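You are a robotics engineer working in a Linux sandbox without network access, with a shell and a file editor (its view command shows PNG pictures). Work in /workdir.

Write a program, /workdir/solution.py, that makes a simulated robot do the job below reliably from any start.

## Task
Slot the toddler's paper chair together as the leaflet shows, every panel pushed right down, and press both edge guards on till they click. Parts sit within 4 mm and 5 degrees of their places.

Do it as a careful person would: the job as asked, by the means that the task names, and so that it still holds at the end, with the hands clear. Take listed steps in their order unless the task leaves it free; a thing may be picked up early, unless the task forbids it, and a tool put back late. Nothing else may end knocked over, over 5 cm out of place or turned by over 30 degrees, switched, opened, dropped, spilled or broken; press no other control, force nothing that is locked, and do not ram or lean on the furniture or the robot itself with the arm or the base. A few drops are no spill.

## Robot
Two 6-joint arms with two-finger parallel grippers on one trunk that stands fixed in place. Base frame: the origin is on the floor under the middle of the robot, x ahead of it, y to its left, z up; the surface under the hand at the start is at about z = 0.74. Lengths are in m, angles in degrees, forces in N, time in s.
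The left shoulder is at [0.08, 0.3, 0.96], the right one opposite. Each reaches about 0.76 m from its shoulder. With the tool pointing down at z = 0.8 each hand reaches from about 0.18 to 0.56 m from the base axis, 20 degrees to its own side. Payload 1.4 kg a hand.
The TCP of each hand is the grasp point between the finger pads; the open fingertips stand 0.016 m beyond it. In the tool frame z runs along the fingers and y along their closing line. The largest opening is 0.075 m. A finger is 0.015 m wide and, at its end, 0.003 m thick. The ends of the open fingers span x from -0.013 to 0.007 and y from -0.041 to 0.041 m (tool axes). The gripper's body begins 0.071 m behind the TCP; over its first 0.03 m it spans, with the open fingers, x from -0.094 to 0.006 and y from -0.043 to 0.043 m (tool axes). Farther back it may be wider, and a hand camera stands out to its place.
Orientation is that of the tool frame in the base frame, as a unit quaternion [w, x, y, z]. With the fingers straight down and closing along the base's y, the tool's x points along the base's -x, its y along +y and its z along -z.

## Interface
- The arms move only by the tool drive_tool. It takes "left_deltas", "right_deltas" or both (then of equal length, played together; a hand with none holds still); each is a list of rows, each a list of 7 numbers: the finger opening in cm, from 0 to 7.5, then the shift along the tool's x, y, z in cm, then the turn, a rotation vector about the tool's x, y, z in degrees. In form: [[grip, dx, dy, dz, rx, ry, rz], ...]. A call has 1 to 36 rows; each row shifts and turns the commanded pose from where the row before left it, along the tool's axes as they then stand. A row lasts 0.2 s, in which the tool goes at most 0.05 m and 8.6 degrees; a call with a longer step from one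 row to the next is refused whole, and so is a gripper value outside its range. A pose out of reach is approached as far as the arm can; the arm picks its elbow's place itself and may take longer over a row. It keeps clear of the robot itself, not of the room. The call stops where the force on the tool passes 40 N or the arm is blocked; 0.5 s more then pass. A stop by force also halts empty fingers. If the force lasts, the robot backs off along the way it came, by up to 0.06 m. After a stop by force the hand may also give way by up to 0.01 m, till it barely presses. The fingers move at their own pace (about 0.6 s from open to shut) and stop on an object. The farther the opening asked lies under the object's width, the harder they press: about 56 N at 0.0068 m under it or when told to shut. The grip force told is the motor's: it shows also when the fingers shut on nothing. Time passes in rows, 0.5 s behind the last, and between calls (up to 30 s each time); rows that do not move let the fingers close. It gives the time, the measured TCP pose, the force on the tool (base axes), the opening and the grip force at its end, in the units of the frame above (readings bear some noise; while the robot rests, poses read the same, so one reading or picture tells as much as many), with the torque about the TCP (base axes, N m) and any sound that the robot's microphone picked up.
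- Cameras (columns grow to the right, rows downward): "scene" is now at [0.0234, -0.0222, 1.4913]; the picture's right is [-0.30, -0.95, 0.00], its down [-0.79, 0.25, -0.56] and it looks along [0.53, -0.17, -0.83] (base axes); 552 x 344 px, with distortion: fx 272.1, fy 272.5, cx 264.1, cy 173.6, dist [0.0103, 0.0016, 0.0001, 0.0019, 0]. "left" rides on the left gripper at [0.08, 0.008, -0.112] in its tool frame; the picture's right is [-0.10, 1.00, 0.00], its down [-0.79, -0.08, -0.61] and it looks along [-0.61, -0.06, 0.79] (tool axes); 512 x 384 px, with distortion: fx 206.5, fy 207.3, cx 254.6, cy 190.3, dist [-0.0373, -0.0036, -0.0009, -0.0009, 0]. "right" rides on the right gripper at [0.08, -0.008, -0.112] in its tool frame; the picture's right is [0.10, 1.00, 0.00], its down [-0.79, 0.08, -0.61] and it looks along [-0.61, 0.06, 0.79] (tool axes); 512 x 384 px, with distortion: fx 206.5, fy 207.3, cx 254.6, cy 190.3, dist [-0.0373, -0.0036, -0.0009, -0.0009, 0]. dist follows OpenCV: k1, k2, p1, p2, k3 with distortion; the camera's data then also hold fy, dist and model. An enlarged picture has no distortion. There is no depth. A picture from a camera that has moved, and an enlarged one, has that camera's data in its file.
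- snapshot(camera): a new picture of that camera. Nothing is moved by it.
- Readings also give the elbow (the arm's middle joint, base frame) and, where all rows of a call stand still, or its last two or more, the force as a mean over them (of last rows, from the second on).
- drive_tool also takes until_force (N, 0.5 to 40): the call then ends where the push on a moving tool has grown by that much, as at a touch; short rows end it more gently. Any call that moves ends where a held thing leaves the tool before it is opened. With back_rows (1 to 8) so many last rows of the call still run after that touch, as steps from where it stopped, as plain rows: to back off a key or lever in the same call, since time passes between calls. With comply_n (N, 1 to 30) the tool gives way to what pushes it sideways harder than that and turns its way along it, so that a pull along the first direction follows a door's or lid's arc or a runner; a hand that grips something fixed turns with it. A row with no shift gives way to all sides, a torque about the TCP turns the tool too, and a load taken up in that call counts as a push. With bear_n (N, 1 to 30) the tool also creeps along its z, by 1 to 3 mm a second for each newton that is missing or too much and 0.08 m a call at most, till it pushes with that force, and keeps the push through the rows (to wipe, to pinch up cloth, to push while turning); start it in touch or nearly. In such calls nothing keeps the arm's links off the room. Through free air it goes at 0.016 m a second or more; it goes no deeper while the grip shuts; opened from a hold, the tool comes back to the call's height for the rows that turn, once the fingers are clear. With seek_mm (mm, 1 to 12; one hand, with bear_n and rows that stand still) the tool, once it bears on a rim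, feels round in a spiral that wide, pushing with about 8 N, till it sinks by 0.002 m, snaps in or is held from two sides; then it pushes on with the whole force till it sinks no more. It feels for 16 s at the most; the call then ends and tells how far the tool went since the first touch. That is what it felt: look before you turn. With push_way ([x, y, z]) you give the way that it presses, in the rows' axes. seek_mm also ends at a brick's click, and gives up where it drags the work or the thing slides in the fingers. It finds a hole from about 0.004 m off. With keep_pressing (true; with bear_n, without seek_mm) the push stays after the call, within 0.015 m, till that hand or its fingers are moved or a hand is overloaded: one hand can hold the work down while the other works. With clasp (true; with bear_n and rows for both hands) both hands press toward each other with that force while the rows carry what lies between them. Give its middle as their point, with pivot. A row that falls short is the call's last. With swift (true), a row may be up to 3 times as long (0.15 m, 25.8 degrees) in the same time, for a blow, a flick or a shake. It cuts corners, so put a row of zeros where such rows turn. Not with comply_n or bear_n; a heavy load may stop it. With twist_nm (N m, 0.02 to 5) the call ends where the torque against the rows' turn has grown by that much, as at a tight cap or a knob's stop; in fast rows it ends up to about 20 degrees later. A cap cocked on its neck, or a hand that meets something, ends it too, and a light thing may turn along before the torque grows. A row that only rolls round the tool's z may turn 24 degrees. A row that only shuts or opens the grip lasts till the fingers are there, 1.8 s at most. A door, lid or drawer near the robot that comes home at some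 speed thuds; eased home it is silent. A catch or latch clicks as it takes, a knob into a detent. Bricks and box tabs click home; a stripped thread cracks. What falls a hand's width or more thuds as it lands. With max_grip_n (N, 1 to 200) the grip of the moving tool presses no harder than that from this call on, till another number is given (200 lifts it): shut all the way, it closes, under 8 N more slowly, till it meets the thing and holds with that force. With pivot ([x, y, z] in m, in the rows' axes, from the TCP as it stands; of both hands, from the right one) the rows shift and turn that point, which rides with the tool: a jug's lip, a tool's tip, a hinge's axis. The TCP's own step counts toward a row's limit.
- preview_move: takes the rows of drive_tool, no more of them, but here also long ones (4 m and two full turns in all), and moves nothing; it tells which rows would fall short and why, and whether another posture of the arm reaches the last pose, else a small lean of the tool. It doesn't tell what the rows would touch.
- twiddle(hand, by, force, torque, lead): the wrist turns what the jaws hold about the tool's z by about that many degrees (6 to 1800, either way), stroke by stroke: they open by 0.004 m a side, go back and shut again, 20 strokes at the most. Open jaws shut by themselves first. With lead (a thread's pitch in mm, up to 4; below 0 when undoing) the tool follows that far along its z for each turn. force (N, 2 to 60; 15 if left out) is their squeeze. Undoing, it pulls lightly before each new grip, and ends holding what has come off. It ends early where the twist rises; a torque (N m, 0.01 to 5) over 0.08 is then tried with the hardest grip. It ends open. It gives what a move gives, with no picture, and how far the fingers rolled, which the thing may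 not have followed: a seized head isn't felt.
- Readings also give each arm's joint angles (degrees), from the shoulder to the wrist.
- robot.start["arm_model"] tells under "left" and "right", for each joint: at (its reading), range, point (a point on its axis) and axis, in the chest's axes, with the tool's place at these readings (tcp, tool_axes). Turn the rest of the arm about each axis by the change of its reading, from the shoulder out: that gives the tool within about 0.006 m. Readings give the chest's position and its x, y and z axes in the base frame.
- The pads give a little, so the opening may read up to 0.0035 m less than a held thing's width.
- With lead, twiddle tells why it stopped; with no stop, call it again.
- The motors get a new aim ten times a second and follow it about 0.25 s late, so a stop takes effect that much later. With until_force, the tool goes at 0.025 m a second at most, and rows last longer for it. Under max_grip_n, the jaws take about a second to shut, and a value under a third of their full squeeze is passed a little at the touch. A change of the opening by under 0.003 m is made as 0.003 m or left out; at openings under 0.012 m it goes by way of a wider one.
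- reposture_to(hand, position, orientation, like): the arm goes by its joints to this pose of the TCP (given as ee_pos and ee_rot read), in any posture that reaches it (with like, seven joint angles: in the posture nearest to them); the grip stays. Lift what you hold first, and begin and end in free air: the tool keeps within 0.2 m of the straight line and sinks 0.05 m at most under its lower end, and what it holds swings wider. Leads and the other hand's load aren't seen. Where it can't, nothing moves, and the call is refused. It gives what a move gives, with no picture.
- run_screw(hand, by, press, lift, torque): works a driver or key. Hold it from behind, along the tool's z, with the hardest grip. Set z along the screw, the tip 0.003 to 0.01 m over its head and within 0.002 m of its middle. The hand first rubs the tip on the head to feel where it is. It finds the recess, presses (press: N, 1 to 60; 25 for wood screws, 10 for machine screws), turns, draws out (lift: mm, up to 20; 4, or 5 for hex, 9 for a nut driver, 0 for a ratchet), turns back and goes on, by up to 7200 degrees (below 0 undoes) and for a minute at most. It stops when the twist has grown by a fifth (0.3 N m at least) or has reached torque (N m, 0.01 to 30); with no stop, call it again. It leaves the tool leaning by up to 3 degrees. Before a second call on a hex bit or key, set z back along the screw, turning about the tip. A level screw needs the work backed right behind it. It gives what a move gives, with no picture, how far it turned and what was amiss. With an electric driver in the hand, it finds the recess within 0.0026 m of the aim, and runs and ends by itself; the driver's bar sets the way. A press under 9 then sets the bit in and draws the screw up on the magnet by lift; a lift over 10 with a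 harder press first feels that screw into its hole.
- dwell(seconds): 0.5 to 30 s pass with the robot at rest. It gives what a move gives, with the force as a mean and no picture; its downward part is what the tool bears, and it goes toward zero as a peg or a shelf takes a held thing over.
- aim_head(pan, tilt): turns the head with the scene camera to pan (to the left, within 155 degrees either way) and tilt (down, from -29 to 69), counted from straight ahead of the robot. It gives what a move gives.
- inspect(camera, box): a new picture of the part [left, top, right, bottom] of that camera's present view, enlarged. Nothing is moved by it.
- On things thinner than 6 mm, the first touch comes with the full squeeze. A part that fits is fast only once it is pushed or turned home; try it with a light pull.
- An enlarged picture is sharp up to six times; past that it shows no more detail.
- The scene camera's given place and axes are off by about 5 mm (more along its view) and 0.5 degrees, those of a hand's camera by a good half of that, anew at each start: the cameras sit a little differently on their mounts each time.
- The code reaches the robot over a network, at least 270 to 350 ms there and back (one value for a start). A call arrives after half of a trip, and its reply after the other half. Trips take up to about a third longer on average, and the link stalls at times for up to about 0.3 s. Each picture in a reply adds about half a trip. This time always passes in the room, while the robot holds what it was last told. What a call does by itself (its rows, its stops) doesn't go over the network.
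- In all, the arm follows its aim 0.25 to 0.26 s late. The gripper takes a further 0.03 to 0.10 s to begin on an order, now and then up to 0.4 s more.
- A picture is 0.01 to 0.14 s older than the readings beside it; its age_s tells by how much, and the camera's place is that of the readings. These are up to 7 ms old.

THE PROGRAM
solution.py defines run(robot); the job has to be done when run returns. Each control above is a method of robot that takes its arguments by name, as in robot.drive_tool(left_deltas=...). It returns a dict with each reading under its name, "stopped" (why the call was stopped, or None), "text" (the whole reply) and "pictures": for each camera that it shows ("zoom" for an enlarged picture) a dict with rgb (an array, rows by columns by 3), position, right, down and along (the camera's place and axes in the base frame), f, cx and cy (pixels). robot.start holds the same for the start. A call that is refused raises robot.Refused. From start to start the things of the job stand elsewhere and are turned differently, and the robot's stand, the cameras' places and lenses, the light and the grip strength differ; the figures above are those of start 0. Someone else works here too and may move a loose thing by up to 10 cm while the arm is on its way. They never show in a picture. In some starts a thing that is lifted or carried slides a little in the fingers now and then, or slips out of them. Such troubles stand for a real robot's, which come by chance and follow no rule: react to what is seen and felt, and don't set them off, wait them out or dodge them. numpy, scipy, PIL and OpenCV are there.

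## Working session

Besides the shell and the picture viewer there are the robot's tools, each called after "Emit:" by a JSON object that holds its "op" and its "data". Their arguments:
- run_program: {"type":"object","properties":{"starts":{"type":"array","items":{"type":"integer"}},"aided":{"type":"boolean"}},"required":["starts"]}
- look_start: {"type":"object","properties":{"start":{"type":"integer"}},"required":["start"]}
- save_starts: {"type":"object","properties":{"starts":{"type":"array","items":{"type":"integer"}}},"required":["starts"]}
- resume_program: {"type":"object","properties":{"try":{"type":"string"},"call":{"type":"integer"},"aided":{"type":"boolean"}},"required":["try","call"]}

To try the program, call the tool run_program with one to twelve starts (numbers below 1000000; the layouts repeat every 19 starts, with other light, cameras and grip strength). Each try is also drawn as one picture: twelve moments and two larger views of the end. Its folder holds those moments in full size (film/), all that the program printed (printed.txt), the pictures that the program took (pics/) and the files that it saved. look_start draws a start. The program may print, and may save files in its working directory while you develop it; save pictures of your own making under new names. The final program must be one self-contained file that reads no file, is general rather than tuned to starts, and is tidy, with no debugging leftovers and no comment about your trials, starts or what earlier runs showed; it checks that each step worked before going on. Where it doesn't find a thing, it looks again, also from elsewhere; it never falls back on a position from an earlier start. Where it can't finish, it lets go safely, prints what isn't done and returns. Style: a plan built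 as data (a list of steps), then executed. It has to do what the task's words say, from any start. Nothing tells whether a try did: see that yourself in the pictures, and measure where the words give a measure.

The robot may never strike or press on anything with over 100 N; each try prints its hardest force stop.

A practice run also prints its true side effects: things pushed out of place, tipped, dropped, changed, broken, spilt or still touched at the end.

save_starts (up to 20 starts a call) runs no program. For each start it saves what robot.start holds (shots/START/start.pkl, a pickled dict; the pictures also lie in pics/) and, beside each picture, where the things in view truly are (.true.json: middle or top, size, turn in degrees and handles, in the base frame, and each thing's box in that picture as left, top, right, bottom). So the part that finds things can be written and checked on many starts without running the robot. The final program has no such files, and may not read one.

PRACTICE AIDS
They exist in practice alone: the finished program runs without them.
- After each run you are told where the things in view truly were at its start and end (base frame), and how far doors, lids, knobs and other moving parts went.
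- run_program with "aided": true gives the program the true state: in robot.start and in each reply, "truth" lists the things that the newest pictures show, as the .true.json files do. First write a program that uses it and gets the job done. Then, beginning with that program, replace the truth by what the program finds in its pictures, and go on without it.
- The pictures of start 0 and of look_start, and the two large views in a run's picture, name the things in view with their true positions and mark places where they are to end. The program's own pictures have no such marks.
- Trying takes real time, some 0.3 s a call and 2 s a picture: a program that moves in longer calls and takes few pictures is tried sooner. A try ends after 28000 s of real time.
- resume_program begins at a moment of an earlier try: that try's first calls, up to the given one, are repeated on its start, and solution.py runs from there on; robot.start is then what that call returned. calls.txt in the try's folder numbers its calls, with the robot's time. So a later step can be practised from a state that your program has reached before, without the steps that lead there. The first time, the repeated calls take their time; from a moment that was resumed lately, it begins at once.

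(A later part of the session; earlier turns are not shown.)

```bash
cd /workdir/dev; ls; wc -l src/*.py; cat sim.py
```

```text
a.py
build.py
c91.pkl
calib.py
devwrap.py
drop.py
dv.py
e1.py
e2.py
e20.py
e22.py
e3.py
e4.py
e5.py
ed.py
geo.py
lib0.py
lint.py
mock.py
mont.py
o1.txt
o2.txt
p1.py
p2.py
p3.py
p4.py
prop_up.txt
reach.py
rect.py
sim.py
src
src_014
src_016
src_017
src_018
src_019
src_020
src_021
src_021pre
src_c12
synth.py
t1.py
t10.py
t11.py
t12.py
t13.py
t14.py
t15.py
t16.py
t17.py
t18.py
t19.py
t2.py
t20.py
t21.py
t22.py
t23.py
t24.py
t25.py
t26.py
t27.py
t28.py
t29.py
t3.py
t30.py
t31.py
t32.py
t33.py
t34.py
t35.py
t36.py
t37.py
t38.py
t39.py
t4.py
t40.py
t41.py
t42.py
t43.py
t44.py
t45.py
t46.py
t47.py
t48.py
t49.py
t5.py
t50.py
t51.py
t52.py
t53.py
t54.py
t55.py
t56.py
t57.py
t58.py
t59.py
t6.py
t60.py
t61.py
t62.py
t63.py
t64.py
t65.py
t7.py
t70.py
t71.py
t72.py
t73.py
t74.py
t75.py
t76.py
t77.py
t78.py
t8.py
t80.py
t81.py
t82.py
t83.py
t84.py
t9.py
tidy1.py
x1.py
x2.py
x3.py
x4.py
x5.py
x6.py
    73 src/10_base.py
   131 src/20_shapes.py
   342 src/30_vision.py
   164 src/40_arm.py
   146 src/45_fallen.py
   352 src/50_hand.py
   329 src/60_cell.py
   324 src/65_grips.py
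   233 src/70_panels.py
   128 src/75_slats.py
   313 src/80_guards.py
    96 src/85_frame.py
   124 src/90_run.py
  2755 total
"""kinematic mock, no vision"""
from dv import *
import dv
class Mock:
    class Refused(Exception): pass
    def __init__(s,n):
        s.start=pickle.load(open(f'/workdir/shots/{n}/start.pkl','rb')); s.n=n
        s.truth=json.load(open(f'/workdir/shots/{n}/pics/000_scene.true.json'))['things']
        s.r=dict(s.start,text='',stopped=None); s.clock=0; s.told=dict(left=1,right=1); s.calls=0; s.width=lambda h:0
        s.T={h:pose(Rotation.from_quat([*s.r[h+'_ee_rot'][1:],s.r[h+'_ee_rot'][0]]).as_matrix(),s.r[h+'_ee_pos']) for h in('left','right')}
    def drive_tool(s,left_deltas=(),right_deltas=(),**k):
        s.r=dict(s.r); s.clock+=.85+.2*max(len(left_deltas),len(right_deltas)); s.calls+=1
        for h,rows in(('left',left_deltas),('right',right_deltas)):
            assert len(rows)<=36
            for r in rows:
                assert np.linalg.norm(r[1:4])<=5 and np.linalg.norm(r[4:])<=8.6 and 0<=r[0]<=7.5,r
                if 'until_force' in k: s.clock+=max(0,np.linalg.norm(r[1:4])/2.5-.2)
                s.T[h]=s.T[h]@pose(np.radians(r[4:]),np.array(r[1:4])/100); s.r[h+'_opening']=r[0]/100 or (s.width(h) if s.told[h] else s.r[h+'_opening']); s.told[h]=r[0]
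            q=Rotation.from_matrix(s.T[h][:3,:3]).as_quat(); s.r[h+'_ee_pos']=s.T[h][:3,3].copy(); s.r[h+'_ee_rot']=[q[3],*q[:3]]
        return s.r
    def __getattr__(s,n): return lambda **k:s.r
def survey(c):
    if c.beyond: return
    c.wide=Body("v",None,shift([.03,0,1.49]))
    g=lambda n:[t for t in c.robot.truth if n in t['name']]
    c.frame.T=tpose(g('frame')[0],90,.74); b=dict(min(g('bar'),key=lambda t:t['centre'][1])); b['yaw']=(b['yaw']+90)%180-90
    M=tpose(b,0,.74)@shift([0,.119,0])@inverse(c.stand.T)
    for m in c.group(c.stand): m.T=M@m.T
    for t in g('channel'):
        t=dict(t); t['yaw']=(t['yaw']+90)%180-90; c.things.append(Body('channel',CHANNEL,tpose(t)@pose(X*t['tilt']*DEG*(-1 if t['centre'][1]>c.frame.T[1,3]-.3 else 1))))
    for t in g('guard'): c.things.append(Body('guard',GUARD,tpose(t,90)@pose(X*t['tilt']*DEG*np.random.default_rng(int(t['yaw'])+200).choice([-1,1])),'green'))
    c.beyond=c.unknown_ground()
    w=c.wide; p=c.robot.start['pictures']['scene']; c.wide=View(p,camera_pose(p)); c.edge=c.table_edge(); c.wide=w
def observe(c,hand,*a,**k):
    c.robot.clock+=1.5
    hand.offsets.learn(hand.joints(),hand.read(),spread(1,.2)); return []
def patch():
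    Cell.wide=None
    Cell.survey=survey; Cell.observe=observe; dv.agreement=lambda *a,**k:(1,100); dv.match=lambda *a:1; dv.find_guards=lambda c:c.waiting("guard")
def new(n):
    patch(); m=Mock(n); c=Cell(m)
    def width(h):
        T=m.T[h]; o=[b for b in c.things if b.shape not in(FRAME,STAND)]
        b=min(o,key=lambda b:clearance(T[None,None,:3,3],np.zeros(1),[b])[0]); y=abs(inverse(b.T)[:3,:3]@T[:3,1])
        return getattr(c,h).last_grip.width-.001
    m.width=width; c.open_view(); c.survey(); return c
def prefill(cell,slats=0):
    chans=sorted([b for b in cell.things if b.shape is CHANNEL],key=lambda b:-b.T[1,3])
    plan=[(cell.named(n),in_chair(x,0,109,90)) for n,x in(('rear bar',BAR_X[1]),('front bar',BAR_X[0]))]
    plan+=[(cell.named(n),in_chair(-33.5,y,119)) for n,y in zip(('right rib','middle rib','left rib'),RIB_Y)]
    plan+=[(b,in_chair(x,0,133.5,90)) for b,x in zip(chans,CHANNEL_X[::-1])]
    plan+=[(cell.named(n+' slat'),in_chair(x,0,f+10,-90)) for n,x,f in zip(('green','yellow','red'),SLAT_X,SLAT_FOOT)][:slats]
    for p,T in plan: p.T=cell.frame.T@T; p.on=cell.frame
def why(hand,T,opening,obs):
    q,room=hand.offsets.reading(T); P,j=hand.offsets.true(q); balls=hand_balls(opening); balls[balls[:,2]>-.03,3]-=.008
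    links,radii=hand.arm.link_balls(j); rid=carried(P,balls)
    own=np.linalg.norm(rid[:,::3,None]-links[:,None,:7],axis=3)-balls[::3,3,None]-radii[:7]
    o=[(b.name,k,round(c*1e3)) for b in obs for k,c in (('h',clearance(rid,balls[:,3],[b])[0]),('l',clearance(links,radii,[b])[0])) if c<.015]
    print('q',(q[0]/DEG).round(),'room',room.round(),'own',round(own.min()*1e3+10),np.unravel_index(own.argmin(),own.shape)[1:],o)
Cell.measure=lambda c,hand,*a:(observe(c,hand),1)[1]
_push=Hand.push
Hand.push=lambda h,f:(_push(h,f),setattr(h.cell,'heard','snap' if np.linalg.norm(f)>20 else ''))
Cell.named=lambda c,n:next(b for b in c.things if b.name==n)
Cell.head_view=lambda *a:None
```

```bash
cd /workdir/dev; cat src/80_guards.py; cat x3.py; grep -n "heard" *.py src/*.py | head -20
```

```text
# ---------------------------------------------------------------- edge guards

RESTS = [pose(X * roll * DEG, Z * height * MM) for roll, height in ((0, 8.5), (90, 6.5), (-90, 6.5), (180, 8.5))]
LYING_SPREAD = spread(2.5, 3)
SIDEWAYS_SPREAD = spread([3, 0.3, 3], [0.3, 1.5, 0.3])
GUARD_DEPTH = 0.012
CLICK_FORCES = (27, 33, 36, 38)


def floor_under(cell, view, patch):
    """The height of seat, stand or table, whichever the small thing in a patch of pixels lies on."""
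    for body, height, half in ((cell.frame, SEAT_TOP, (0.135, 0.15)), (cell.stand, PLATE, STAND.hull[1, :2])):
        floor = TABLE_TOP + height * MM
        local = apply(inverse(body.T), view.on_level(patch, floor + 0.008))
        seated = body is cell.stand or any(part.shape is CHANNEL for part in cell.group(body))
        if seated and (abs(local[:, :2]) < half).all(1).mean() > 0.25:
            return floor
    return TABLE_TOP


def green_spots(cell, view):
    """The pixels of each green patch that no known thing accounts for, largest first."""
    mask = (view.colour_map("green") > 0.4).astype(np.uint8)
    for body in cell.things:
        if body.colour == "green":
            outline = cv2.convexHull(view.project(body.corners()).astype(np.int32))
            cv2.fillConvexPoly(mask, outline, 0)
            cv2.polylines(mask, [outline], True, 0, 5)
    count, labels = cv2.connectedComponents(cv2.morphologyEx(mask, cv2.MORPH_OPEN, np.ones((2, 2), np.uint8)))
    spots = [np.argwhere(labels == k)[:, ::-1] for k in range(1, count)]
    depths = [apply(inverse(view.T), view.on_level(spot, TABLE_TOP))[:, 2].mean() for spot in spots]
    return sorted((spot for spot, depth in zip(spots, depths)
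                   if depth > 0 and 60 < len(spot) * (depth / MM / view.f) ** 2 < 2500), key=len, reverse=True)


def guard_faces(T, eye, rays):
    """For each ray, a number for the face of a guard that it meets; 0 for none."""
    start, rays = apply(inverse(T), eye), (rays @ T[:3, :3])[:, None] + 1e-9
    ends = (GUARD.boxes[:, 0] - start) / rays, (GUARD.boxes[:, 1] - start) / rays
    entries = np.minimum(*ends)
    depths = np.where(entries.max(2) < np.maximum(*ends).min(2), entries.max(2), 9)
    index, box = np.arange(len(rays)), depths.argmin(1)
    axis = entries[index, box].argmax(1)
    inner = abs(start[axis] + depths[index, box] * rays[index, 0, axis]) < GUARD.hull[1, axis] - MM
    return (depths[index, box] < 9) * (1 + axis + 3 * inner)


def seam_lead(view, T):
    """For a guard on its side: how much plainer a seam shows by its closed edge, where it belongs, than opposite."""
    across = np.outer((1, -1), np.arange(3.25, 6.1, 0.25))[..., None, None] * Z
    points = apply(T, (across + np.linspace(-14, 14, 29)[:, None] * X + Y * 6.3 * T[2, 1]) * MM)
    pixels = view.project(points).reshape(-1, 29, 2).astype(np.float32)
    tones = cv2.remap(view.tones[..., 1], pixels, None, cv2.INTER_LINEAR).mean(1).reshape(2, -1)
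    closed, opened = abs(2 * tones[:, 3:-3] - tones[:, 6:] - tones[:, :-6]).max(1)
    return (closed - opened) * abs(T[2, 1])


def fit_guard(cell, view, spot):
    """How well (up to 1) a guard on any of its faces at about a spot explains the picture, and its best pose."""
    outline = view.project(apply(spot, np.array(list(itertools.product((-25, 25), (-14, 14), (0, 19)))) * MM))
    mask = cv2.fillConvexPoly(np.zeros(view.size[::-1]), cv2.convexHull(outline.astype(np.int32)), 1)
    pixels = np.argwhere(mask)[:, ::-1]
    pixels, eye = pixels[::len(pixels) // 4000 + 1], view.T[:3, 3]
    others = [body for body in cell.things + view.covers if body.on or body.shape is not GUARD]
    pixels = pixels[~hidden(view.on_level(pixels, spot[2, 3] + 0.017), eye, others)]
    red, tone, _ = view.tones[pixels[:, 1], pixels[:, 0]].T
    green, rays = np.clip((tone - red - 0.2) / 0.15, 0, 1), view.rays(pixels)

    def merit(T):
        faces = guard_faces(T, eye, rays)
        means = np.bincount(faces, green * tone, 7) / (np.bincount(faces, green, 7) + 1e-6)
        means[4:] = means[4:].clip(None, means[1:4].max() - 0.4)
        alike = np.exp(-((tone - means[faces]) / 0.3) ** 2)
        return (green * (faces > 0) * alike).sum() / (np.maximum(green, faces > 0).sum() + 1e-6)

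    fits = []
    for rest, swing in itertools.product(RESTS, (-15, 15)):
        T = spot @ pose(Z * swing * DEG)
        best = merit(T @ rest)
        for size in (3, 3, 3, 1.5, 1.5, 1.5, 0.7, 0.7, 0.3):
            for step in np.vstack([np.diag(spread(size, 3 * size))[[0, 1, 5]] * sign for sign in (1, -1)]):
                value = merit(moved(T, step) @ rest)
                if value > best:
                    best, T = value, moved(T, step)
        fits.append((best + 4 * np.clip(seam_lead(view, T @ rest), -0.03, 0), T @ rest))
    print("   fits", np.round([max(a[0], b[0]) for a, b in zip(fits[::2], fits[1::2])], 2))  # dev
    return max(fits, key=lambda fit: fit[0])


def spot_of(cell, view, patch):
    """The place and direction of a small long patch, on what it lies on."""
    floor = floor_under(cell, view, patch)
    points = view.on_level(patch, floor + 0.01)[:, :2]
    along = np.linalg.eigh(np.cov(points.T))[1][:, 1]
    return pose(Z * np.arctan2(along[1], along[0]), [*points.mean(0), floor])


def note_guards(cell, view, enlarged):
    """Adds the guards that a view shows to the known things. enlarged gives a closer view of some points."""
    for patch in green_spots(cell, view)[:4]:
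        if cell.missing("guard") > 0:
            close = enlarged(view.on_level(patch, TABLE_TOP))
            for spot in [spot_of(cell, close, patch) for patch in green_spots(cell, close)[:2]]:
                merit, T = fit_guard(cell, close, spot)
                print("   guard", round(merit, 2), T[:3, 3].round(3), round(heading(T) / DEG), T[2, :3].round(1))  # dev
                if merit > 0.72:
                    cell.things.append(Body("guard", GUARD, T, "green"))


def find_guards(cell):
    """Finds the loose guards: at the stand's front, farther round, and where the chair hides them from the head."""
    cell.things = [b for b in cell.things if b.on or b.shape is not GUARD]
    for body, x, half in ((cell.stand, -0.1, 0.13), (cell.frame, 0, 0.25), (cell.stand, 0, 0.28), (cell.frame, 0, 0.6)):
        if cell.missing("guard") > 0:
            square = apply(body.T, list(itertools.product((x - half, x + half), (-half, half), [0])))
            note_guards(cell, cell.head_view(square), cell.head_view)
    for x, hand in itertools.product((0.15, -0.03), cell.hands):
        if all(b.on for b in cell.things if b.shape is GUARD):
            with contextlib.suppress(Trouble):
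                post_watcher(cell, hand, np.array([x, hand.arm.sign * 0.14, 0.02]), steep=0.8)
                note_guards(cell, cell.observe(hand, cell.frame.corners())[0], functools.partial(cell.hand_view, hand))
            hand.park()
    return cell.waiting("guard")


def guard_grips():
    """Tool poses on a guard by its sides or ends, the openings that they need, and what each costs."""
    options = list(itertools.product((0, 180, 90, -90), range(-180, 180, 10)))
    grips = np.array([backed(top_grip([0, 0, 0], tilt * DEG, spin * DEG), 0.011) for spin, tilt in options])
    return grips, np.array([0.013 if spin in (0, 180) else 0.036 for spin, _ in options])


def clear_of(floor, poses, gap=1.5 * MM):
    """Tool poses raised where the fingers would come closer to a floor than gap."""
    poses = np.array(poses).reshape(-1, 4, 4)
    poses[:, 2, 3] += (floor + gap - carried(poses, FINGER_OUTLINE)[..., 2].min(1)).clip(0, 0.008)
    return poses


def bottom_of(T):
    return apply(T, GUARD.corners)[:, 2].min()


def plan_guard_move(cell, guard, place):
    """The next move on the easiest way of a guard to its post: hand, grip, width, and where to set it down.

    It may have to be stood on the seat and taken anew, to turn it over or to reach the post.
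    """
    grips, widths = guard_grips()
    spots = [(x, y) for x in (-115, -60) for y in (-90, -30, 30, 90)]
    rests = [guard.T, *(cell.frame.T @ place @ way for way in (np.eye(4), HALF_TURN))]
    rests += [cell.frame.T @ in_chair(x, y, SEAT_TOP, yaw) @ rest
              for (x, y), yaw, rest in itertools.product(spots, range(0, 360, 20), RESTS[:3])
              if x < -100 or yaw % 60 == 0]
    poses = np.array([clear_of(bottom_of(T), T @ grips) for T in rests])
    obstacles, costs = cell.fixtures(guard), np.full((2, len(rests), len(grips)), np.inf)
    for (h, hand), width in itertools.product(enumerate(cell.hands), set(widths)):
        some = poses[:, widths == width].reshape(-1, 4, 4)
        ease = hand.ease((raised(some, 0.035), width + 0.024, []), (some, width + 0.024, obstacles))
        ease = ease.reshape(len(rests), -1)
        costs[h][:, widths == width] = np.where(ease > 2, 6 / ease.clip(2, 9) + (width > 0.02) * 0.2, np.inf)
    for h, post, g in zip(*np.nonzero(np.isfinite(costs[:, 1:3]))):
        hand = cell.hands[h]
        q = hand.offsets.reading(poses[1 + post, g])[0][0]
        costs[h, 1 + post, g] += 25 * np.linalg.norm(twist(*hand.arm.forward([q, hand.leaning(q, -10 * Z)])[0])[:3])
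    to_go = np.full(len(rests), np.inf)
    to_go[1:3] = 0
    for _ in range(3):
        onward = costs + to_go[:, None]
        whole = costs + onward.min(1, keepdims=True) + 1
        to_go[3:] = whole.min((0, 2))[3:]
    h, g = np.unravel_index(whole[:, 0].argmin(), (2, len(grips)))
    if guard.on:
        h, g = cell.hands.index(guard.on), np.einsum("nij,ji->n", grips[:, :3, :3], guard.on.hold[:3, :3]).argmax()
        onward[:, 1:3] += 9  # after a mishap a new grip is safer
    rest = 1 + onward[h, 1:, g].argmin()
    if not np.isfinite(onward[h, rest, g] if guard.on else whole[h, 0, g]):
        raise Trouble("no way is found to bring a guard to its post")
    return cell.hands[h], grips[g], widths[g], inverse(cell.frame.T) @ rests[rest]


def look_at_guard(cell, hand, guard):
    middle = guard.T[:3, 3]
    look(cell, hand, cube_round(middle, 0.08), [] if hand.load else [(guard, LYING_SPREAD)], cube_round(middle))


def at_guard(guard, grip, height=0.0):
    return raised(clear_of(bottom_of(guard.T), raised(guard.T @ grip, -0.002))[0], height)


def take_guard(cell, hand, guard, grip, width):
    hand.travel(at_guard(guard, grip, 0.04), width + 0.024)
    close_in(hand, lambda: at_guard(guard, grip, 0.028), lambda: look_at_guard(cell, hand, guard), 4 * MM)
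    reach_for(hand, guard, at_guard(guard, grip))
    hand.take(guard, close_on(hand, guard, Grip(grip, Z, width, width + 0.024, 200, 0)))
    hand.straight(raised(hand.where(), 0.04))


def set_guard_down(cell, hand, guard, rest):
    def at_rest(height=0.0):
        return raised(clear_of(bottom_of(cell.frame.T @ rest), cell.frame.T @ rest @ inverse(hand.hold))[0], height)

    hand.travel(at_rest(0.035))
    with contextlib.suppress(Unclear):
        close_in(hand, lambda: at_rest(0.02), lambda: look_at_guard(cell, hand, guard), 6 * MM)
    hand.straight(at_rest(-0.002), until_force=8)
    let_go(hand, None, 0.02)
    hand.straight(raised(hand.where(), 0.035))


def watch_guard(cell, watcher, guard):
    middle = guard.T[:3, 3]
    if cell.measure(watcher, guard, SIDEWAYS_SPREAD, cube_round(middle, 0.08), cube_round(middle, 0.04)) < 0.45:
        raise Unclear("the guard is not seen over its post")


def press_guard(cell, hand, guard, place):
    """Sets the held guard on its post while the other hand watches, and pushes ever harder till it clicks."""
    watcher = cell.other(hand)

    def above(height):
        return holding(cell, hand, place, height)

    def look_anew():
        look_at_guard(cell, hand, guard)
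        watch_guard(cell, watcher, guard)

    def set_on():
        lower_in(cell, hand, place, [(GUARD_DEPTH, ACROSS)], 0.001, look_anew, 1.5 * MM)

    def centre():
        for within in (1.8, 1.8, 2.2, 3):
            watch_guard(cell, watcher, guard)
            tell("on")  # dev
            along, _, up = twist(cell.frame.T @ place, guard.T)[:3]
            if abs(along) < within * MM and up < 0.007:
                return
            if abs(along) > 0.007:
                hand.rise(0.03)
                set_on()
            else:
                for height in (0.006, 0.005, 0):
                    hand.straight(above(height), onward=True)
        raise Trouble("the guard does not sit on its post")

    def level():
        """Lets the guard settle on its post between loosened fingers, and takes it again."""
        along, across = twist(cell.frame.T @ place, guard.T)[:2]
        let_go(hand, None, 0.008)
        guard.T = cell.frame.T @ place @ shift([along, across, 0.002])
        hand.take(guard, close_on(hand, guard, hand.last_grip))

    def tell(*what):  # dev
        print("   press", *what, (twist(cell.frame.T @ place, guard.T) * [1e3, 1e3, 1e3, 57, 57, 57]).round(1), hand.tells("contact_force"))  # dev

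    post_watcher(cell, watcher, place[:3, 3], hand.bodies_at(above(0.06), above(0)))
    set_on()
    for force in CLICK_FORCES:
        centre()
        if force > CLICK_FORCES[0]:
            level()
            centre()
        before = hand.where()
        tell(force)  # dev
        hand.push(force * cell.frame.T[:3, :3] @ [-0.05, -0.07 * np.sign(place[1, 3]), -1])
        hand.settle(before)
    raise Trouble("the guard does not click")


def click_guard_on(cell, hand, guard, place):
    """Presses the held guard on, and lets go as soon as it clicks. If it does not, it is lifted off again."""
    with contextlib.suppress(Clicked):
        try:
            press_guard(cell, hand, guard, place)
        except Trouble:
            hand.rise(0.03)
            raise
    hand.straight(holding(cell, hand, place))
    hand.settle(holding(cell, hand, place), 2.5 * MM)
    let_go(hand, cell.frame, 0.02)
    guard.T = cell.frame.T @ place
    hand.rise(0.035)


def choose_guard(cell, place):
    """The guard in a hand, or else the nearest one that can be brought to a post; and its next move."""
    if cell.holder():
        return cell.holder().load, plan_guard_move(cell, cell.holder().load, place)
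    for hand in cell.hands:
        hand.park()
    cell.find_furniture()
    for guard in sorted(find_guards(cell), key=lambda guard: np.linalg.norm((guard.T - cell.frame.T @ place)[1:3, 3])):
        with contextlib.suppress(Trouble):
            return guard, plan_guard_move(cell, guard, place)
    raise Trouble("no guard can be brought to its post")


def put_guard_on(cell, _, place):
    """Brings a guard to a post, by way of the seat where need be, and presses it on."""
    for _ in range(6):
        if cell.placed("guard", place):
            return
        guard, (hand, grip, width, rest) = choose_guard(cell, place)
        print("   move", hand.side, width, grip[:3, 2].round(2), rest[:3, 3].round(3), round(heading(rest) / DEG), rest[2, :3].round())  # dev
        if not hand.load:
            take_guard(cell, hand, guard, grip, width)
        if rest[2, 3] > 0.3:
            click_guard_on(cell, hand, guard, rest)
        else:
            set_guard_down(cell, hand, guard, rest)
    raise Trouble("the guard does not get to its post")




def run(robot):
    cell=_cell(robot)
    try:
        if not _CK and not cell.beyond: cell.open_view()
        for k in range(getattr(cell,'next',0),len(PLAN)):
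            print('   ####',k,PLAN[k].part)
            if not carry_out(cell,PLAN[k]):
                give_up(cell,PLAN[k:]); break
            cell.next=k+1; _check(cell,str(k))
        else: print('done')
    except Exception: print(_tb.format_exc()[-500:])
    _rel(cell)
devwrap.py:42:            if r.get('stopped') or any(w in r.get('text', '').lower() for w in ('sound', 'click', 'thud', 'leant', 'out of reach', 'slid', 'left the', 'heard')) or 'now the measured' in r.get('text', ''):
e22.py:28:'''self.beyond, self.lost, self.heard = [], [], ""''','''self.beyond, self.lost = [], []''',
e22.py:29:'''        self.heard += str(reply.get("heard") or "")
e22.py:33:                if hand.load.shape is GUARD and any(sound in str(reply.get("heard")) for sound in ("snap", "click")):
sim.py:62:Hand.push=lambda h,f:(_push(h,f),setattr(h.cell,'heard','snap' if np.linalg.norm(f)>20 else ''))
t32.py:11:        if a<=n<=b and name=='drive_tool': print(run,n,len(k.get('left_deltas',[])),r['clock'],r['left_ee_pos'],r['left_opening'],r['left_gripper_force'],r['left_contact_force'],r['left_torque'],r.get('heard'))
t39.py:17:                    rr=L[m][3]; print('     ',L[m][0],[(x[0],len(y)) for x,y in L[m][2].items() if 'deltas' in x],rr['clock'],rr[side+'_ee_pos'],rr[side+'_opening'],rr[side+'_gripper_force'],rr[side+'_contact_force'],(rr['stopped'] or '')[:18],rr.get('heard'))
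t40.py:8:    if n>=a and new: print(n,name[:6],[(x[0],len(y)) for x,y in k.items() if 'deltas' in x],r.get('clock'),new,r.get('heard') or '')
t41.py:16:        if g and len(rows)>10 and rows[0,0]==0 and net<.25*gross: print(run,n,side[0],len(rows),'lead %.0f'%(gross*5),'before',prev,'after',g[0],'fr',F['centre'][:2],r.get('heard') or '',(r['stopped'] or '')[12:45],'tool z',(Fi[:3,:3]@Rotation.from_quat(np.roll(r[side+'_ee_rot'],-1)).as_matrix()[:,2]).round(1))
t61.py:16:                print(run,n,side[0],len(rows),'peak row',lead[:,0].argmax()+1,'lead %.3f %.0f'%tuple(lead.max(0)),'dt %.1f'%(r['clock']-last['t']),st[:6] and st[11:14]+st.split(':')[1][:28],r.get('heard') or '','moved',((np.array(r[side+'_ee_pos'])-last[side]['pos'])*1e3).round(),'F',r[side+'_contact_force'])
src/60_cell.py:37:                if hand.load.shape is GUARD and any(sound in str(reply.get("heard")) for sound in ("snap", "click")):
```

```bash
cd /workdir/dev; cat src/50_hand.py
```

```text
# ---------------------------------------------------------------- hands

PARKED = np.array([-65.0, 10, 85, 70, 90, 0]) * DEG
STIFFNESS = np.array([80.0, 80, 80, 10, 10, 10])  # N m per radian
ROW_SHIFT, ROW_TURN = 0.046, 8.0 * DEG


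class Trouble(Exception):
    """A step did not go as it should."""


class Unclear(Trouble):
    """The pictures do not show what they should."""


class Missing(Trouble):
    """A part is not found."""


class Clicked(Exception):
    """A held guard has clicked on. Any further move of that hand would take the chair along."""


class Offsets:
    """Learns from pictures how the true joints and tool differ from their readings."""

    TOOL = spread(3, 0.4)

    def __init__(self, arm):
        self.arm, self.seen = arm, []
        self.postures, self.weights, self.tool = np.zeros((0, 6)), np.zeros((0, 6)), np.eye(4)

    def likeness(self, q, ages):
        apart = ((q[:, None] - self.postures) ** 2).sum(2)
        return DEG ** 2 * (2.0 ** 2 + 0.7 ** 2 * np.exp(-apart / 1.5) + 0.25 ** 2 * np.exp(-apart / 0.3 - ages / 2))

    def joints(self, q):
        q = np.atleast_2d(q)
        return self.likeness(q, np.arange(len(self.postures))[::-1]) @ self.weights

    def true(self, q):
        """True tool poses and joint places at joint readings."""
        T, joints = self.arm.forward(q + self.joints(q))
        return T @ self.tool, joints

    def reading(self, T):
        """The joint readings at which the tool truly has these poses, and the room left to the limits."""
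        true, room = self.arm.solve(T @ inverse(self.tool))
        q = true - self.joints(true - self.joints(true))
        return q, np.minimum(room, self.arm.solve(self.arm.forward(q)[0])[1])

    def doubt(self, T):
        """From 0 to 1: how unlike all postures seen so far the one for this pose is."""
        return np.linalg.norm(self.postures - self.reading(T)[0], axis=1).min(initial=1.2) / 1.2

    def learn(self, q, T, sigma):
        self.seen = self.seen[-39:] + [(q, T, sigma, self.arm.slopes(q))]
        postures, poses, sigmas, slopes = (np.array(column) for column in zip(*self.seen))
        count = len(postures)
        self.postures, self.weights, self.tool = postures, np.zeros((count, 6)), np.eye(4)
        alike = self.likeness(postures, abs(np.arange(count)[:, None] - np.arange(count)))
        rows = slopes.reshape(-1, 6)
        gram = rows @ rows.T * np.kron(alike, np.ones((6, 6)))
        gram += np.kron(np.ones((count, count)), np.diag(self.TOOL ** 2))
        noise, pull = np.hypot(sigmas, spread(0.3, 0.08)).ravel() ** 2, np.zeros((count, 6))
        for _ in range(3):
            guess = self.arm.forward(postures + alike @ self.weights)[0] @ self.tool
            left = np.ravel([twist(A, B) for A, B in zip(guess, poses)]) - noise * pull.ravel()
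            pull += np.linalg.solve(gram + np.diag(noise), left).reshape(count, 6)
            self.weights = np.einsum("nij,ni->nj", slopes, pull)
            self.tool = moved(np.eye(4), self.TOOL ** 2 * pull.sum(0))


class Hand:
    """An arm with its gripper and camera; hold is the pose of its load in the tool."""

    def __init__(self, cell, side):
        self.cell, self.side, self.arm = cell, side, Arm(cell.reading, side)
        self.offsets, self.random = Offsets(self.arm), np.random.default_rng(0)
        self.command, self.opening = self.read(), min(0.075, self.tells("opening"))
        self.load, self.hold, self.width, self.last_grip, self.watching = None, None, 0.0, None, None
        picture = cell.reading["pictures"][side]
        self.camera = View(picture, inverse(self.command) @ camera_pose(picture))

    def tells(self, name):
        return self.cell.reading[f"{self.side}_{name}"]

    def read(self):
        w, *v = self.tells("ee_rot")
        return pose(Rotation.from_quat([*v, w]).as_matrix(), self.tells("ee_pos"))

    def joints(self):
        return self.arm.solve(self.read())[0][0]

    def where(self):
        return self.offsets.true(self.joints())[0][0]

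    def align_camera(self):
        """Finds how the camera truly sits on the gripper, from where two of its pictures show the open fingers."""
        given, fingers = self.camera.T, Body("fingers", OPEN_FINGERS, np.eye(4))
        views = [self.camera, View(self.cell.call("snapshot", camera=self.side)["pictures"][self.side], given)]
        if match(Freedom(views, given, spread(2.7, 0.27)), views, [fingers], (), (1, 1.5), 0.8) < 0.65:
            self.camera.T = given
        print("   camera", self.side, (twist(given, self.camera.T) * [1e3, 1e3, 1e3, 57, 57, 57]).round(1), agreement(views, [fingers], ()))  # dev

    def take(self, part, hold):
        self.load, self.hold, self.width, part.on = part, hold, float(self.tells("opening")), self
        part.T = self.where() @ hold

    def bodies(self, q=None):
        """Gripper, camera and links at these joint readings, or where they are now."""
        q = self.joints() if q is None else q
        T = self.offsets.true(q)[0][0]
        return [Body("hand", hand_shape(self.tells("opening")), T), Body("camera", CAMERA_BOOM, T),
                *self.arm.link_bodies(q + self.offsets.joints(q))]

    def bodies_at(self, *poses):
        return [body for q in self.offsets.reading(np.array(poses))[0] for body in self.bodies(q)]

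    # ------------------------------------------------------------ moving

    def rows(self, postures):
        """Rows that lead the command through these joint readings, none of them too long."""
        rows = []
        for T in self.arm.forward(postures)[0]:
            for count in range(int(max(np.linalg.norm(twist(self.command, T).reshape(2, 3), axis=1)
                                       / [0.049, 8.5 * DEG])) + 1, 0, -1):
                step = twist(self.command, T) / count
                self.command = moved(self.command, step)
                rows.append([self.opening * 100, *(step[:3] * 100).tolist(), *(step[3:] / DEG).tolist()])
        return rows

    def play(self, postures, **options):
        """Moves through joint readings. Returns why the move was stopped, if it was."""
        start, rows, self.watching = self.command, self.rows(postures), None
        for first in range(0, len(rows), 36):
            reply = self.cell.call("drive_tool", **{self.side + "_deltas": rows[first:first + 36]}, **options)
            if "row's line" in (reply["stopped"] or ""):
                way = twist(start, self.command)
                share = twist(start, self.read())[:3] @ way[:3] / max(way[:3] @ way[:3], 1e-9)
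                self.command = moved(start, way * share.clip(0, 1))
                return reply["stopped"]
            if reply["stopped"] or "now the measured" in reply["text"] or "out of reach" in reply["text"]:
                self.command = self.read()
                return reply["stopped"] or "out of reach"
        return None

    def aim(self):
        return self.arm.solve(self.command)[0][0]

    def grip(self, opening, **options):
        self.opening = float(opening)
        self.play(self.aim(), **options)
        return self.tells("opening")

    def straight(self, T, speed=0.1, onward=False, **options):
        """Takes the tool along a line to a true pose; onward keeps the lead that the command has over it."""
        lead = (self.aim() - self.joints()) * onward
        start = self.offsets.true(self.aim() - lead)[0][0]
        way = twist(start, T)
        count = int(max(np.linalg.norm(way[:3]) / speed * 5, np.linalg.norm(way[3:]) / ROW_TURN * 1.5)) + 1
        postures, room = self.offsets.reading(np.array([moved(start, way * k / count) for k in range(1, count + 1)]))
        if room.min() < -1:
            raise Trouble(f"the {self.side} arm cannot reach there")
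        return self.play(postures + lead, **options)

    def leaning(self, q, force):
        """The command at which the joints' springs push the tool with a force."""
        true = q + self.offsets.joints(q)[0]
        return q + self.arm.slopes(true)[:3].T @ (force @ self.arm.forward(true)[0][0, :3, :3]) / STIFFNESS

    def push(self, force):
        """Pushes for a moment on something that holds the tool up."""
        way = np.linspace(self.aim(), self.leaning(self.joints(), force), 30)
        way = way[np.cumprod(self.arm.solve(self.arm.forward(way)[0])[1] > -1) > 0]
        way = np.linspace(way[0], way[-1], max(4, int(self.row_marks(way)[-1]) + 2))
        self.play(np.vstack([way[1:], way[::-1], way[0]]))

    def rise(self, height, **options):
        """Withdraws upward, slanting toward the chair's front as far as the arm's reach demands."""
        ways = [share * height * (Z - slant * self.cell.frame.T[:3, 0])
                for share in (1, 0.6, 0.3) for slant in (0, 0.5, 1.2)]
        rooms = self.offsets.reading(np.array([shift(way) @ self.where() for way in ways]))[1]
        self.withdraw(ways[rooms.clip(None, 1).argmax()], **options)

    def withdraw(self, way, **options):
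        """Shifts the tool till the readings show it, however hard the command pressed it against something."""
        goal = shift(way) @ self.where()
        for _ in range(3):
            if self.straight(goal, **options):
                return
            if (goal - self.where())[:3, 3] @ unit(way) < 0.012:
                return self.take_up_lag()
            self.command = self.read()

    def take_up_lag(self):
        """In free air the command cannot be far from the readings, whatever it was taken to be."""
        lag = twist(self.command, self.read())
        share = np.linalg.norm(lag * [1, 1, 1, 0.2, 0.2, 0.2]) / 0.012
        self.command = moved(self.command, lag * np.clip(share, 0.1, 1))

    def settle(self, T, within=1.0 * MM):
        """Makes up for the joints' friction till the readings put the tool at a true pose."""
        goal = self.offsets.reading(T)[0][0]
        for _ in range(4):
            off = twist(self.where(), T)
            if np.linalg.norm(off * [1, 1, 0.5, 0.1, 0.1, 0.1]) < within:
                break
            self.play(self.aim() + goal - self.joints())

    def row_marks(self, postures):
        """How many rows it takes to each of these closely spaced joint readings."""
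        T = self.arm.forward(postures)[0]
        turns = Rotation.from_matrix(T[:-1, :3, :3].transpose(0, 2, 1) @ T[1:, :3, :3]).magnitude()
        rows = np.max([np.linalg.norm(np.diff(T[:, :3, 3], axis=0), axis=1) / ROW_SHIFT, turns / ROW_TURN,
                       abs(np.diff(postures, axis=0)).max(1) / (10 * DEG)], axis=0)
        return np.r_[0, np.cumsum(rows)]

    def paced(self, corners):
        """Joint readings along a path, one per row, slow at its ends."""
        fine = np.vstack([np.linspace(a, b, 40) for a, b in zip(corners, corners[1:])])
        gone = self.row_marks(fine)
        steps = np.r_[0.5, np.ones(int(gone[-1])), 0.5]
        marks = np.cumsum(steps) * gone[-1] / steps.sum()
        return np.array([np.interp(marks, gone, joint) for joint in fine.T]).T

    def travel(self, goal, opening=None):
        """Goes round everything to joint readings or to a true pose."""
        if goal.ndim == 2:
            (goal,), (room,) = self.offsets.reading(goal)
            if room < -1:
                raise Trouble(f"the {self.side} arm cannot reach there")
        self.opening = self.opening if opening is None else opening
        self.take_up_lag()
        stopped = self.play(self.paced(self.route(self.aim(), goal)))
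        if stopped:
            raise Trouble(f"the {self.side} arm was stopped on its way: {stopped}")
        self.take_up_lag()

    def parked(self):
        return abs(self.aim() - PARKED).max() < 0.1

    def park(self):
        if not self.parked():
            self.travel(PARKED)

    # ------------------------------------------------------------ keeping clear

    def room(self, q, obstacles, balls):
        """How far links, and balls that ride on the tool, keep from the obstacles at these joint readings."""
        T, joints = self.offsets.true(q)
        links, radii = self.arm.link_balls(joints)
        riding = carried(T, balls)
        own = np.linalg.norm(riding[:, ::3, None] - links[:, None, :7], axis=3) - balls[::3, 3, None] - radii[:7]
        ahead = ((joints[:, 3] - joints[:, 0]) * unit(joints[:, 0] - self.arm.base)).sum(1)
        return np.min([clearance(riding, balls[:, 3], obstacles), clearance(links, radii, obstacles),
                       own.min((1, 2)) + 0.01, ahead - 0.07], axis=0)

    def ease(self, *stations, slack=0):
        """For candidate tool poses at several stations, each given with an opening and its obstacles:
        the least room to limits (degrees) and obstacles (mm, plus slack). The fingertips may come closer."""
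        least = np.full(len(stations[0][0]), 12.0)
        for poses, opening, obstacles in stations:
            q, room = self.offsets.reading(poses)
            least, balls = np.minimum(least, room), hand_balls(opening)
            balls[balls[:, 2] > -0.03, 3] -= 10 * MM
            hopeful = np.flatnonzero(least > -3)
            for some in np.array_split(hopeful, len(hopeful) // 100 + 1) if len(hopeful) else ():
                least[some] = np.minimum(least[some], self.room(q[some], obstacles, balls) / MM + slack)
        return least

    def route(self, start, goal, margin=0.09):
        """Corners of a short, low and clear path between two joint readings, with the load over the table if it can."""
        obstacles = self.cell.obstacles(self)
        balls = hand_balls(max(self.opening, self.tells("opening")))
        if self.load:
            riding = self.load.shape.balls
            balls = np.vstack([balls, np.c_[apply(self.hold, riding[:, :3]), riding[:, 3]]])
        ends = np.array([start, goal])
        at_ends = self.room(ends, obstacles, balls) - 2 * MM

        def inland(q):
            """How far beyond the table's edge the middle of the load is, as far as that matters."""
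            middles = self.offsets.true(q)[0] @ self.hold[:, 3] if self.load else np.ones((len(q), 1))
            return np.minimum(middles[:, 0] - self.cell.edge, margin)

        def reached(a, b):
            """The last clear posture on the way from a to b."""
            q = np.linspace(a, b, int(np.linalg.norm((b - a) * [1, 1, 1, 0.7, 0.6, 0.4]) / 0.04) + 2)
            needed = (at_ends + 0.03 * np.linalg.norm(q[:, None] - ends, axis=2)).min(1).clip(None, 0.03)
            needed[inland(q) < inland(ends).min() - 0.02] = np.inf
            for first in range(0, len(q), 10):
                blocked = self.room(q[first:first + 10], obstacles, balls) < needed[first:first + 10]
                if blocked.any():
                    return q[max(0, first + blocked.argmax() - 1)]
            return b

        def clear(path):
            return all(reached(a, b) is b for a, b in zip(path, path[1:]))

        if clear([start, goal]):
            return [start, goal]
        path = explore(self.arm, start, goal, reached, self.random)
        if path:
            return shortened(self.arm, path, clear)
        if self.load and margin > 0:
            return self.route(start, goal, -1)
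        raise Trouble(f"the {self.side} arm finds no clear way")


def explore(arm, start, goal, reached, random):
    """A clear path, found by two trees that grow toward each other."""
    def grow(tree, toward):
        path = min(tree, key=lambda p: np.linalg.norm(p[-1] - toward))
        end = reached(path[-1], toward)
        if end is toward or np.linalg.norm(end - path[-1]) > 0.05:
            path = path + [end]
            tree.append(path)
        return path

    trees, level = [[[start]], [[goal]]], arm.forward([start, goal])[0][:, 2, 3].max()
    for turn in range(600):
        between = start + (goal - start) * random.uniform(-0.1, 1.1)
        targets = (between + random.normal(size=(30, 6)) * min(0.7, 0.15 + turn / 150)).clip(*arm.span)
        heights = arm.forward(targets)[0][:, 2, 3] - level
        near = grow(trees[turn % 2], targets[abs(heights - random.uniform(0, 0.04 + 0.002 * turn)).argmin()])
        far = grow(trees[1 - turn % 2], near[-1])
        if far[-1] is near[-1]:
            return (near + far[-2::-1])[::-1 if turn % 2 else 1]
    return None


def shortened(arm, path, clear):
    """A path with stretches of it replaced by shorter and lower ones that are clear, too."""
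    random = np.random.default_rng(0)

    def cost(corners):
        q = np.vstack([np.linspace(a, b, 8) for a, b in zip(corners, corners[1:])])
        steps = np.diff(np.c_[arm.forward(q)[0][:, :3, 3] * [1, 1, 2], 0.1 * q], axis=0)
        return np.linalg.norm(steps, axis=1).sum() + 0.01 * len(corners)

    for _ in range(150):
        marks = np.sort(random.uniform(-0.5, len(path) - 0.5, 2)).clip(0, len(path) - 1)
        a, b = np.array([np.interp(marks, range(len(path)), joint) for joint in np.transpose(path)]).T
        aside = random.normal(size=(random.integers(2), 6)) * random.uniform(0, 0.25) * np.linalg.norm(b - a)
        stretch = [a, *((a + b) / 2 + aside).clip(*arm.span), b]
        trial = path[:int(np.ceil(marks[0]))] + stretch + path[int(marks[1]) + 1:]
        if cost(trial) < cost(path) and clear(stretch):
            path = trial
    return path
```

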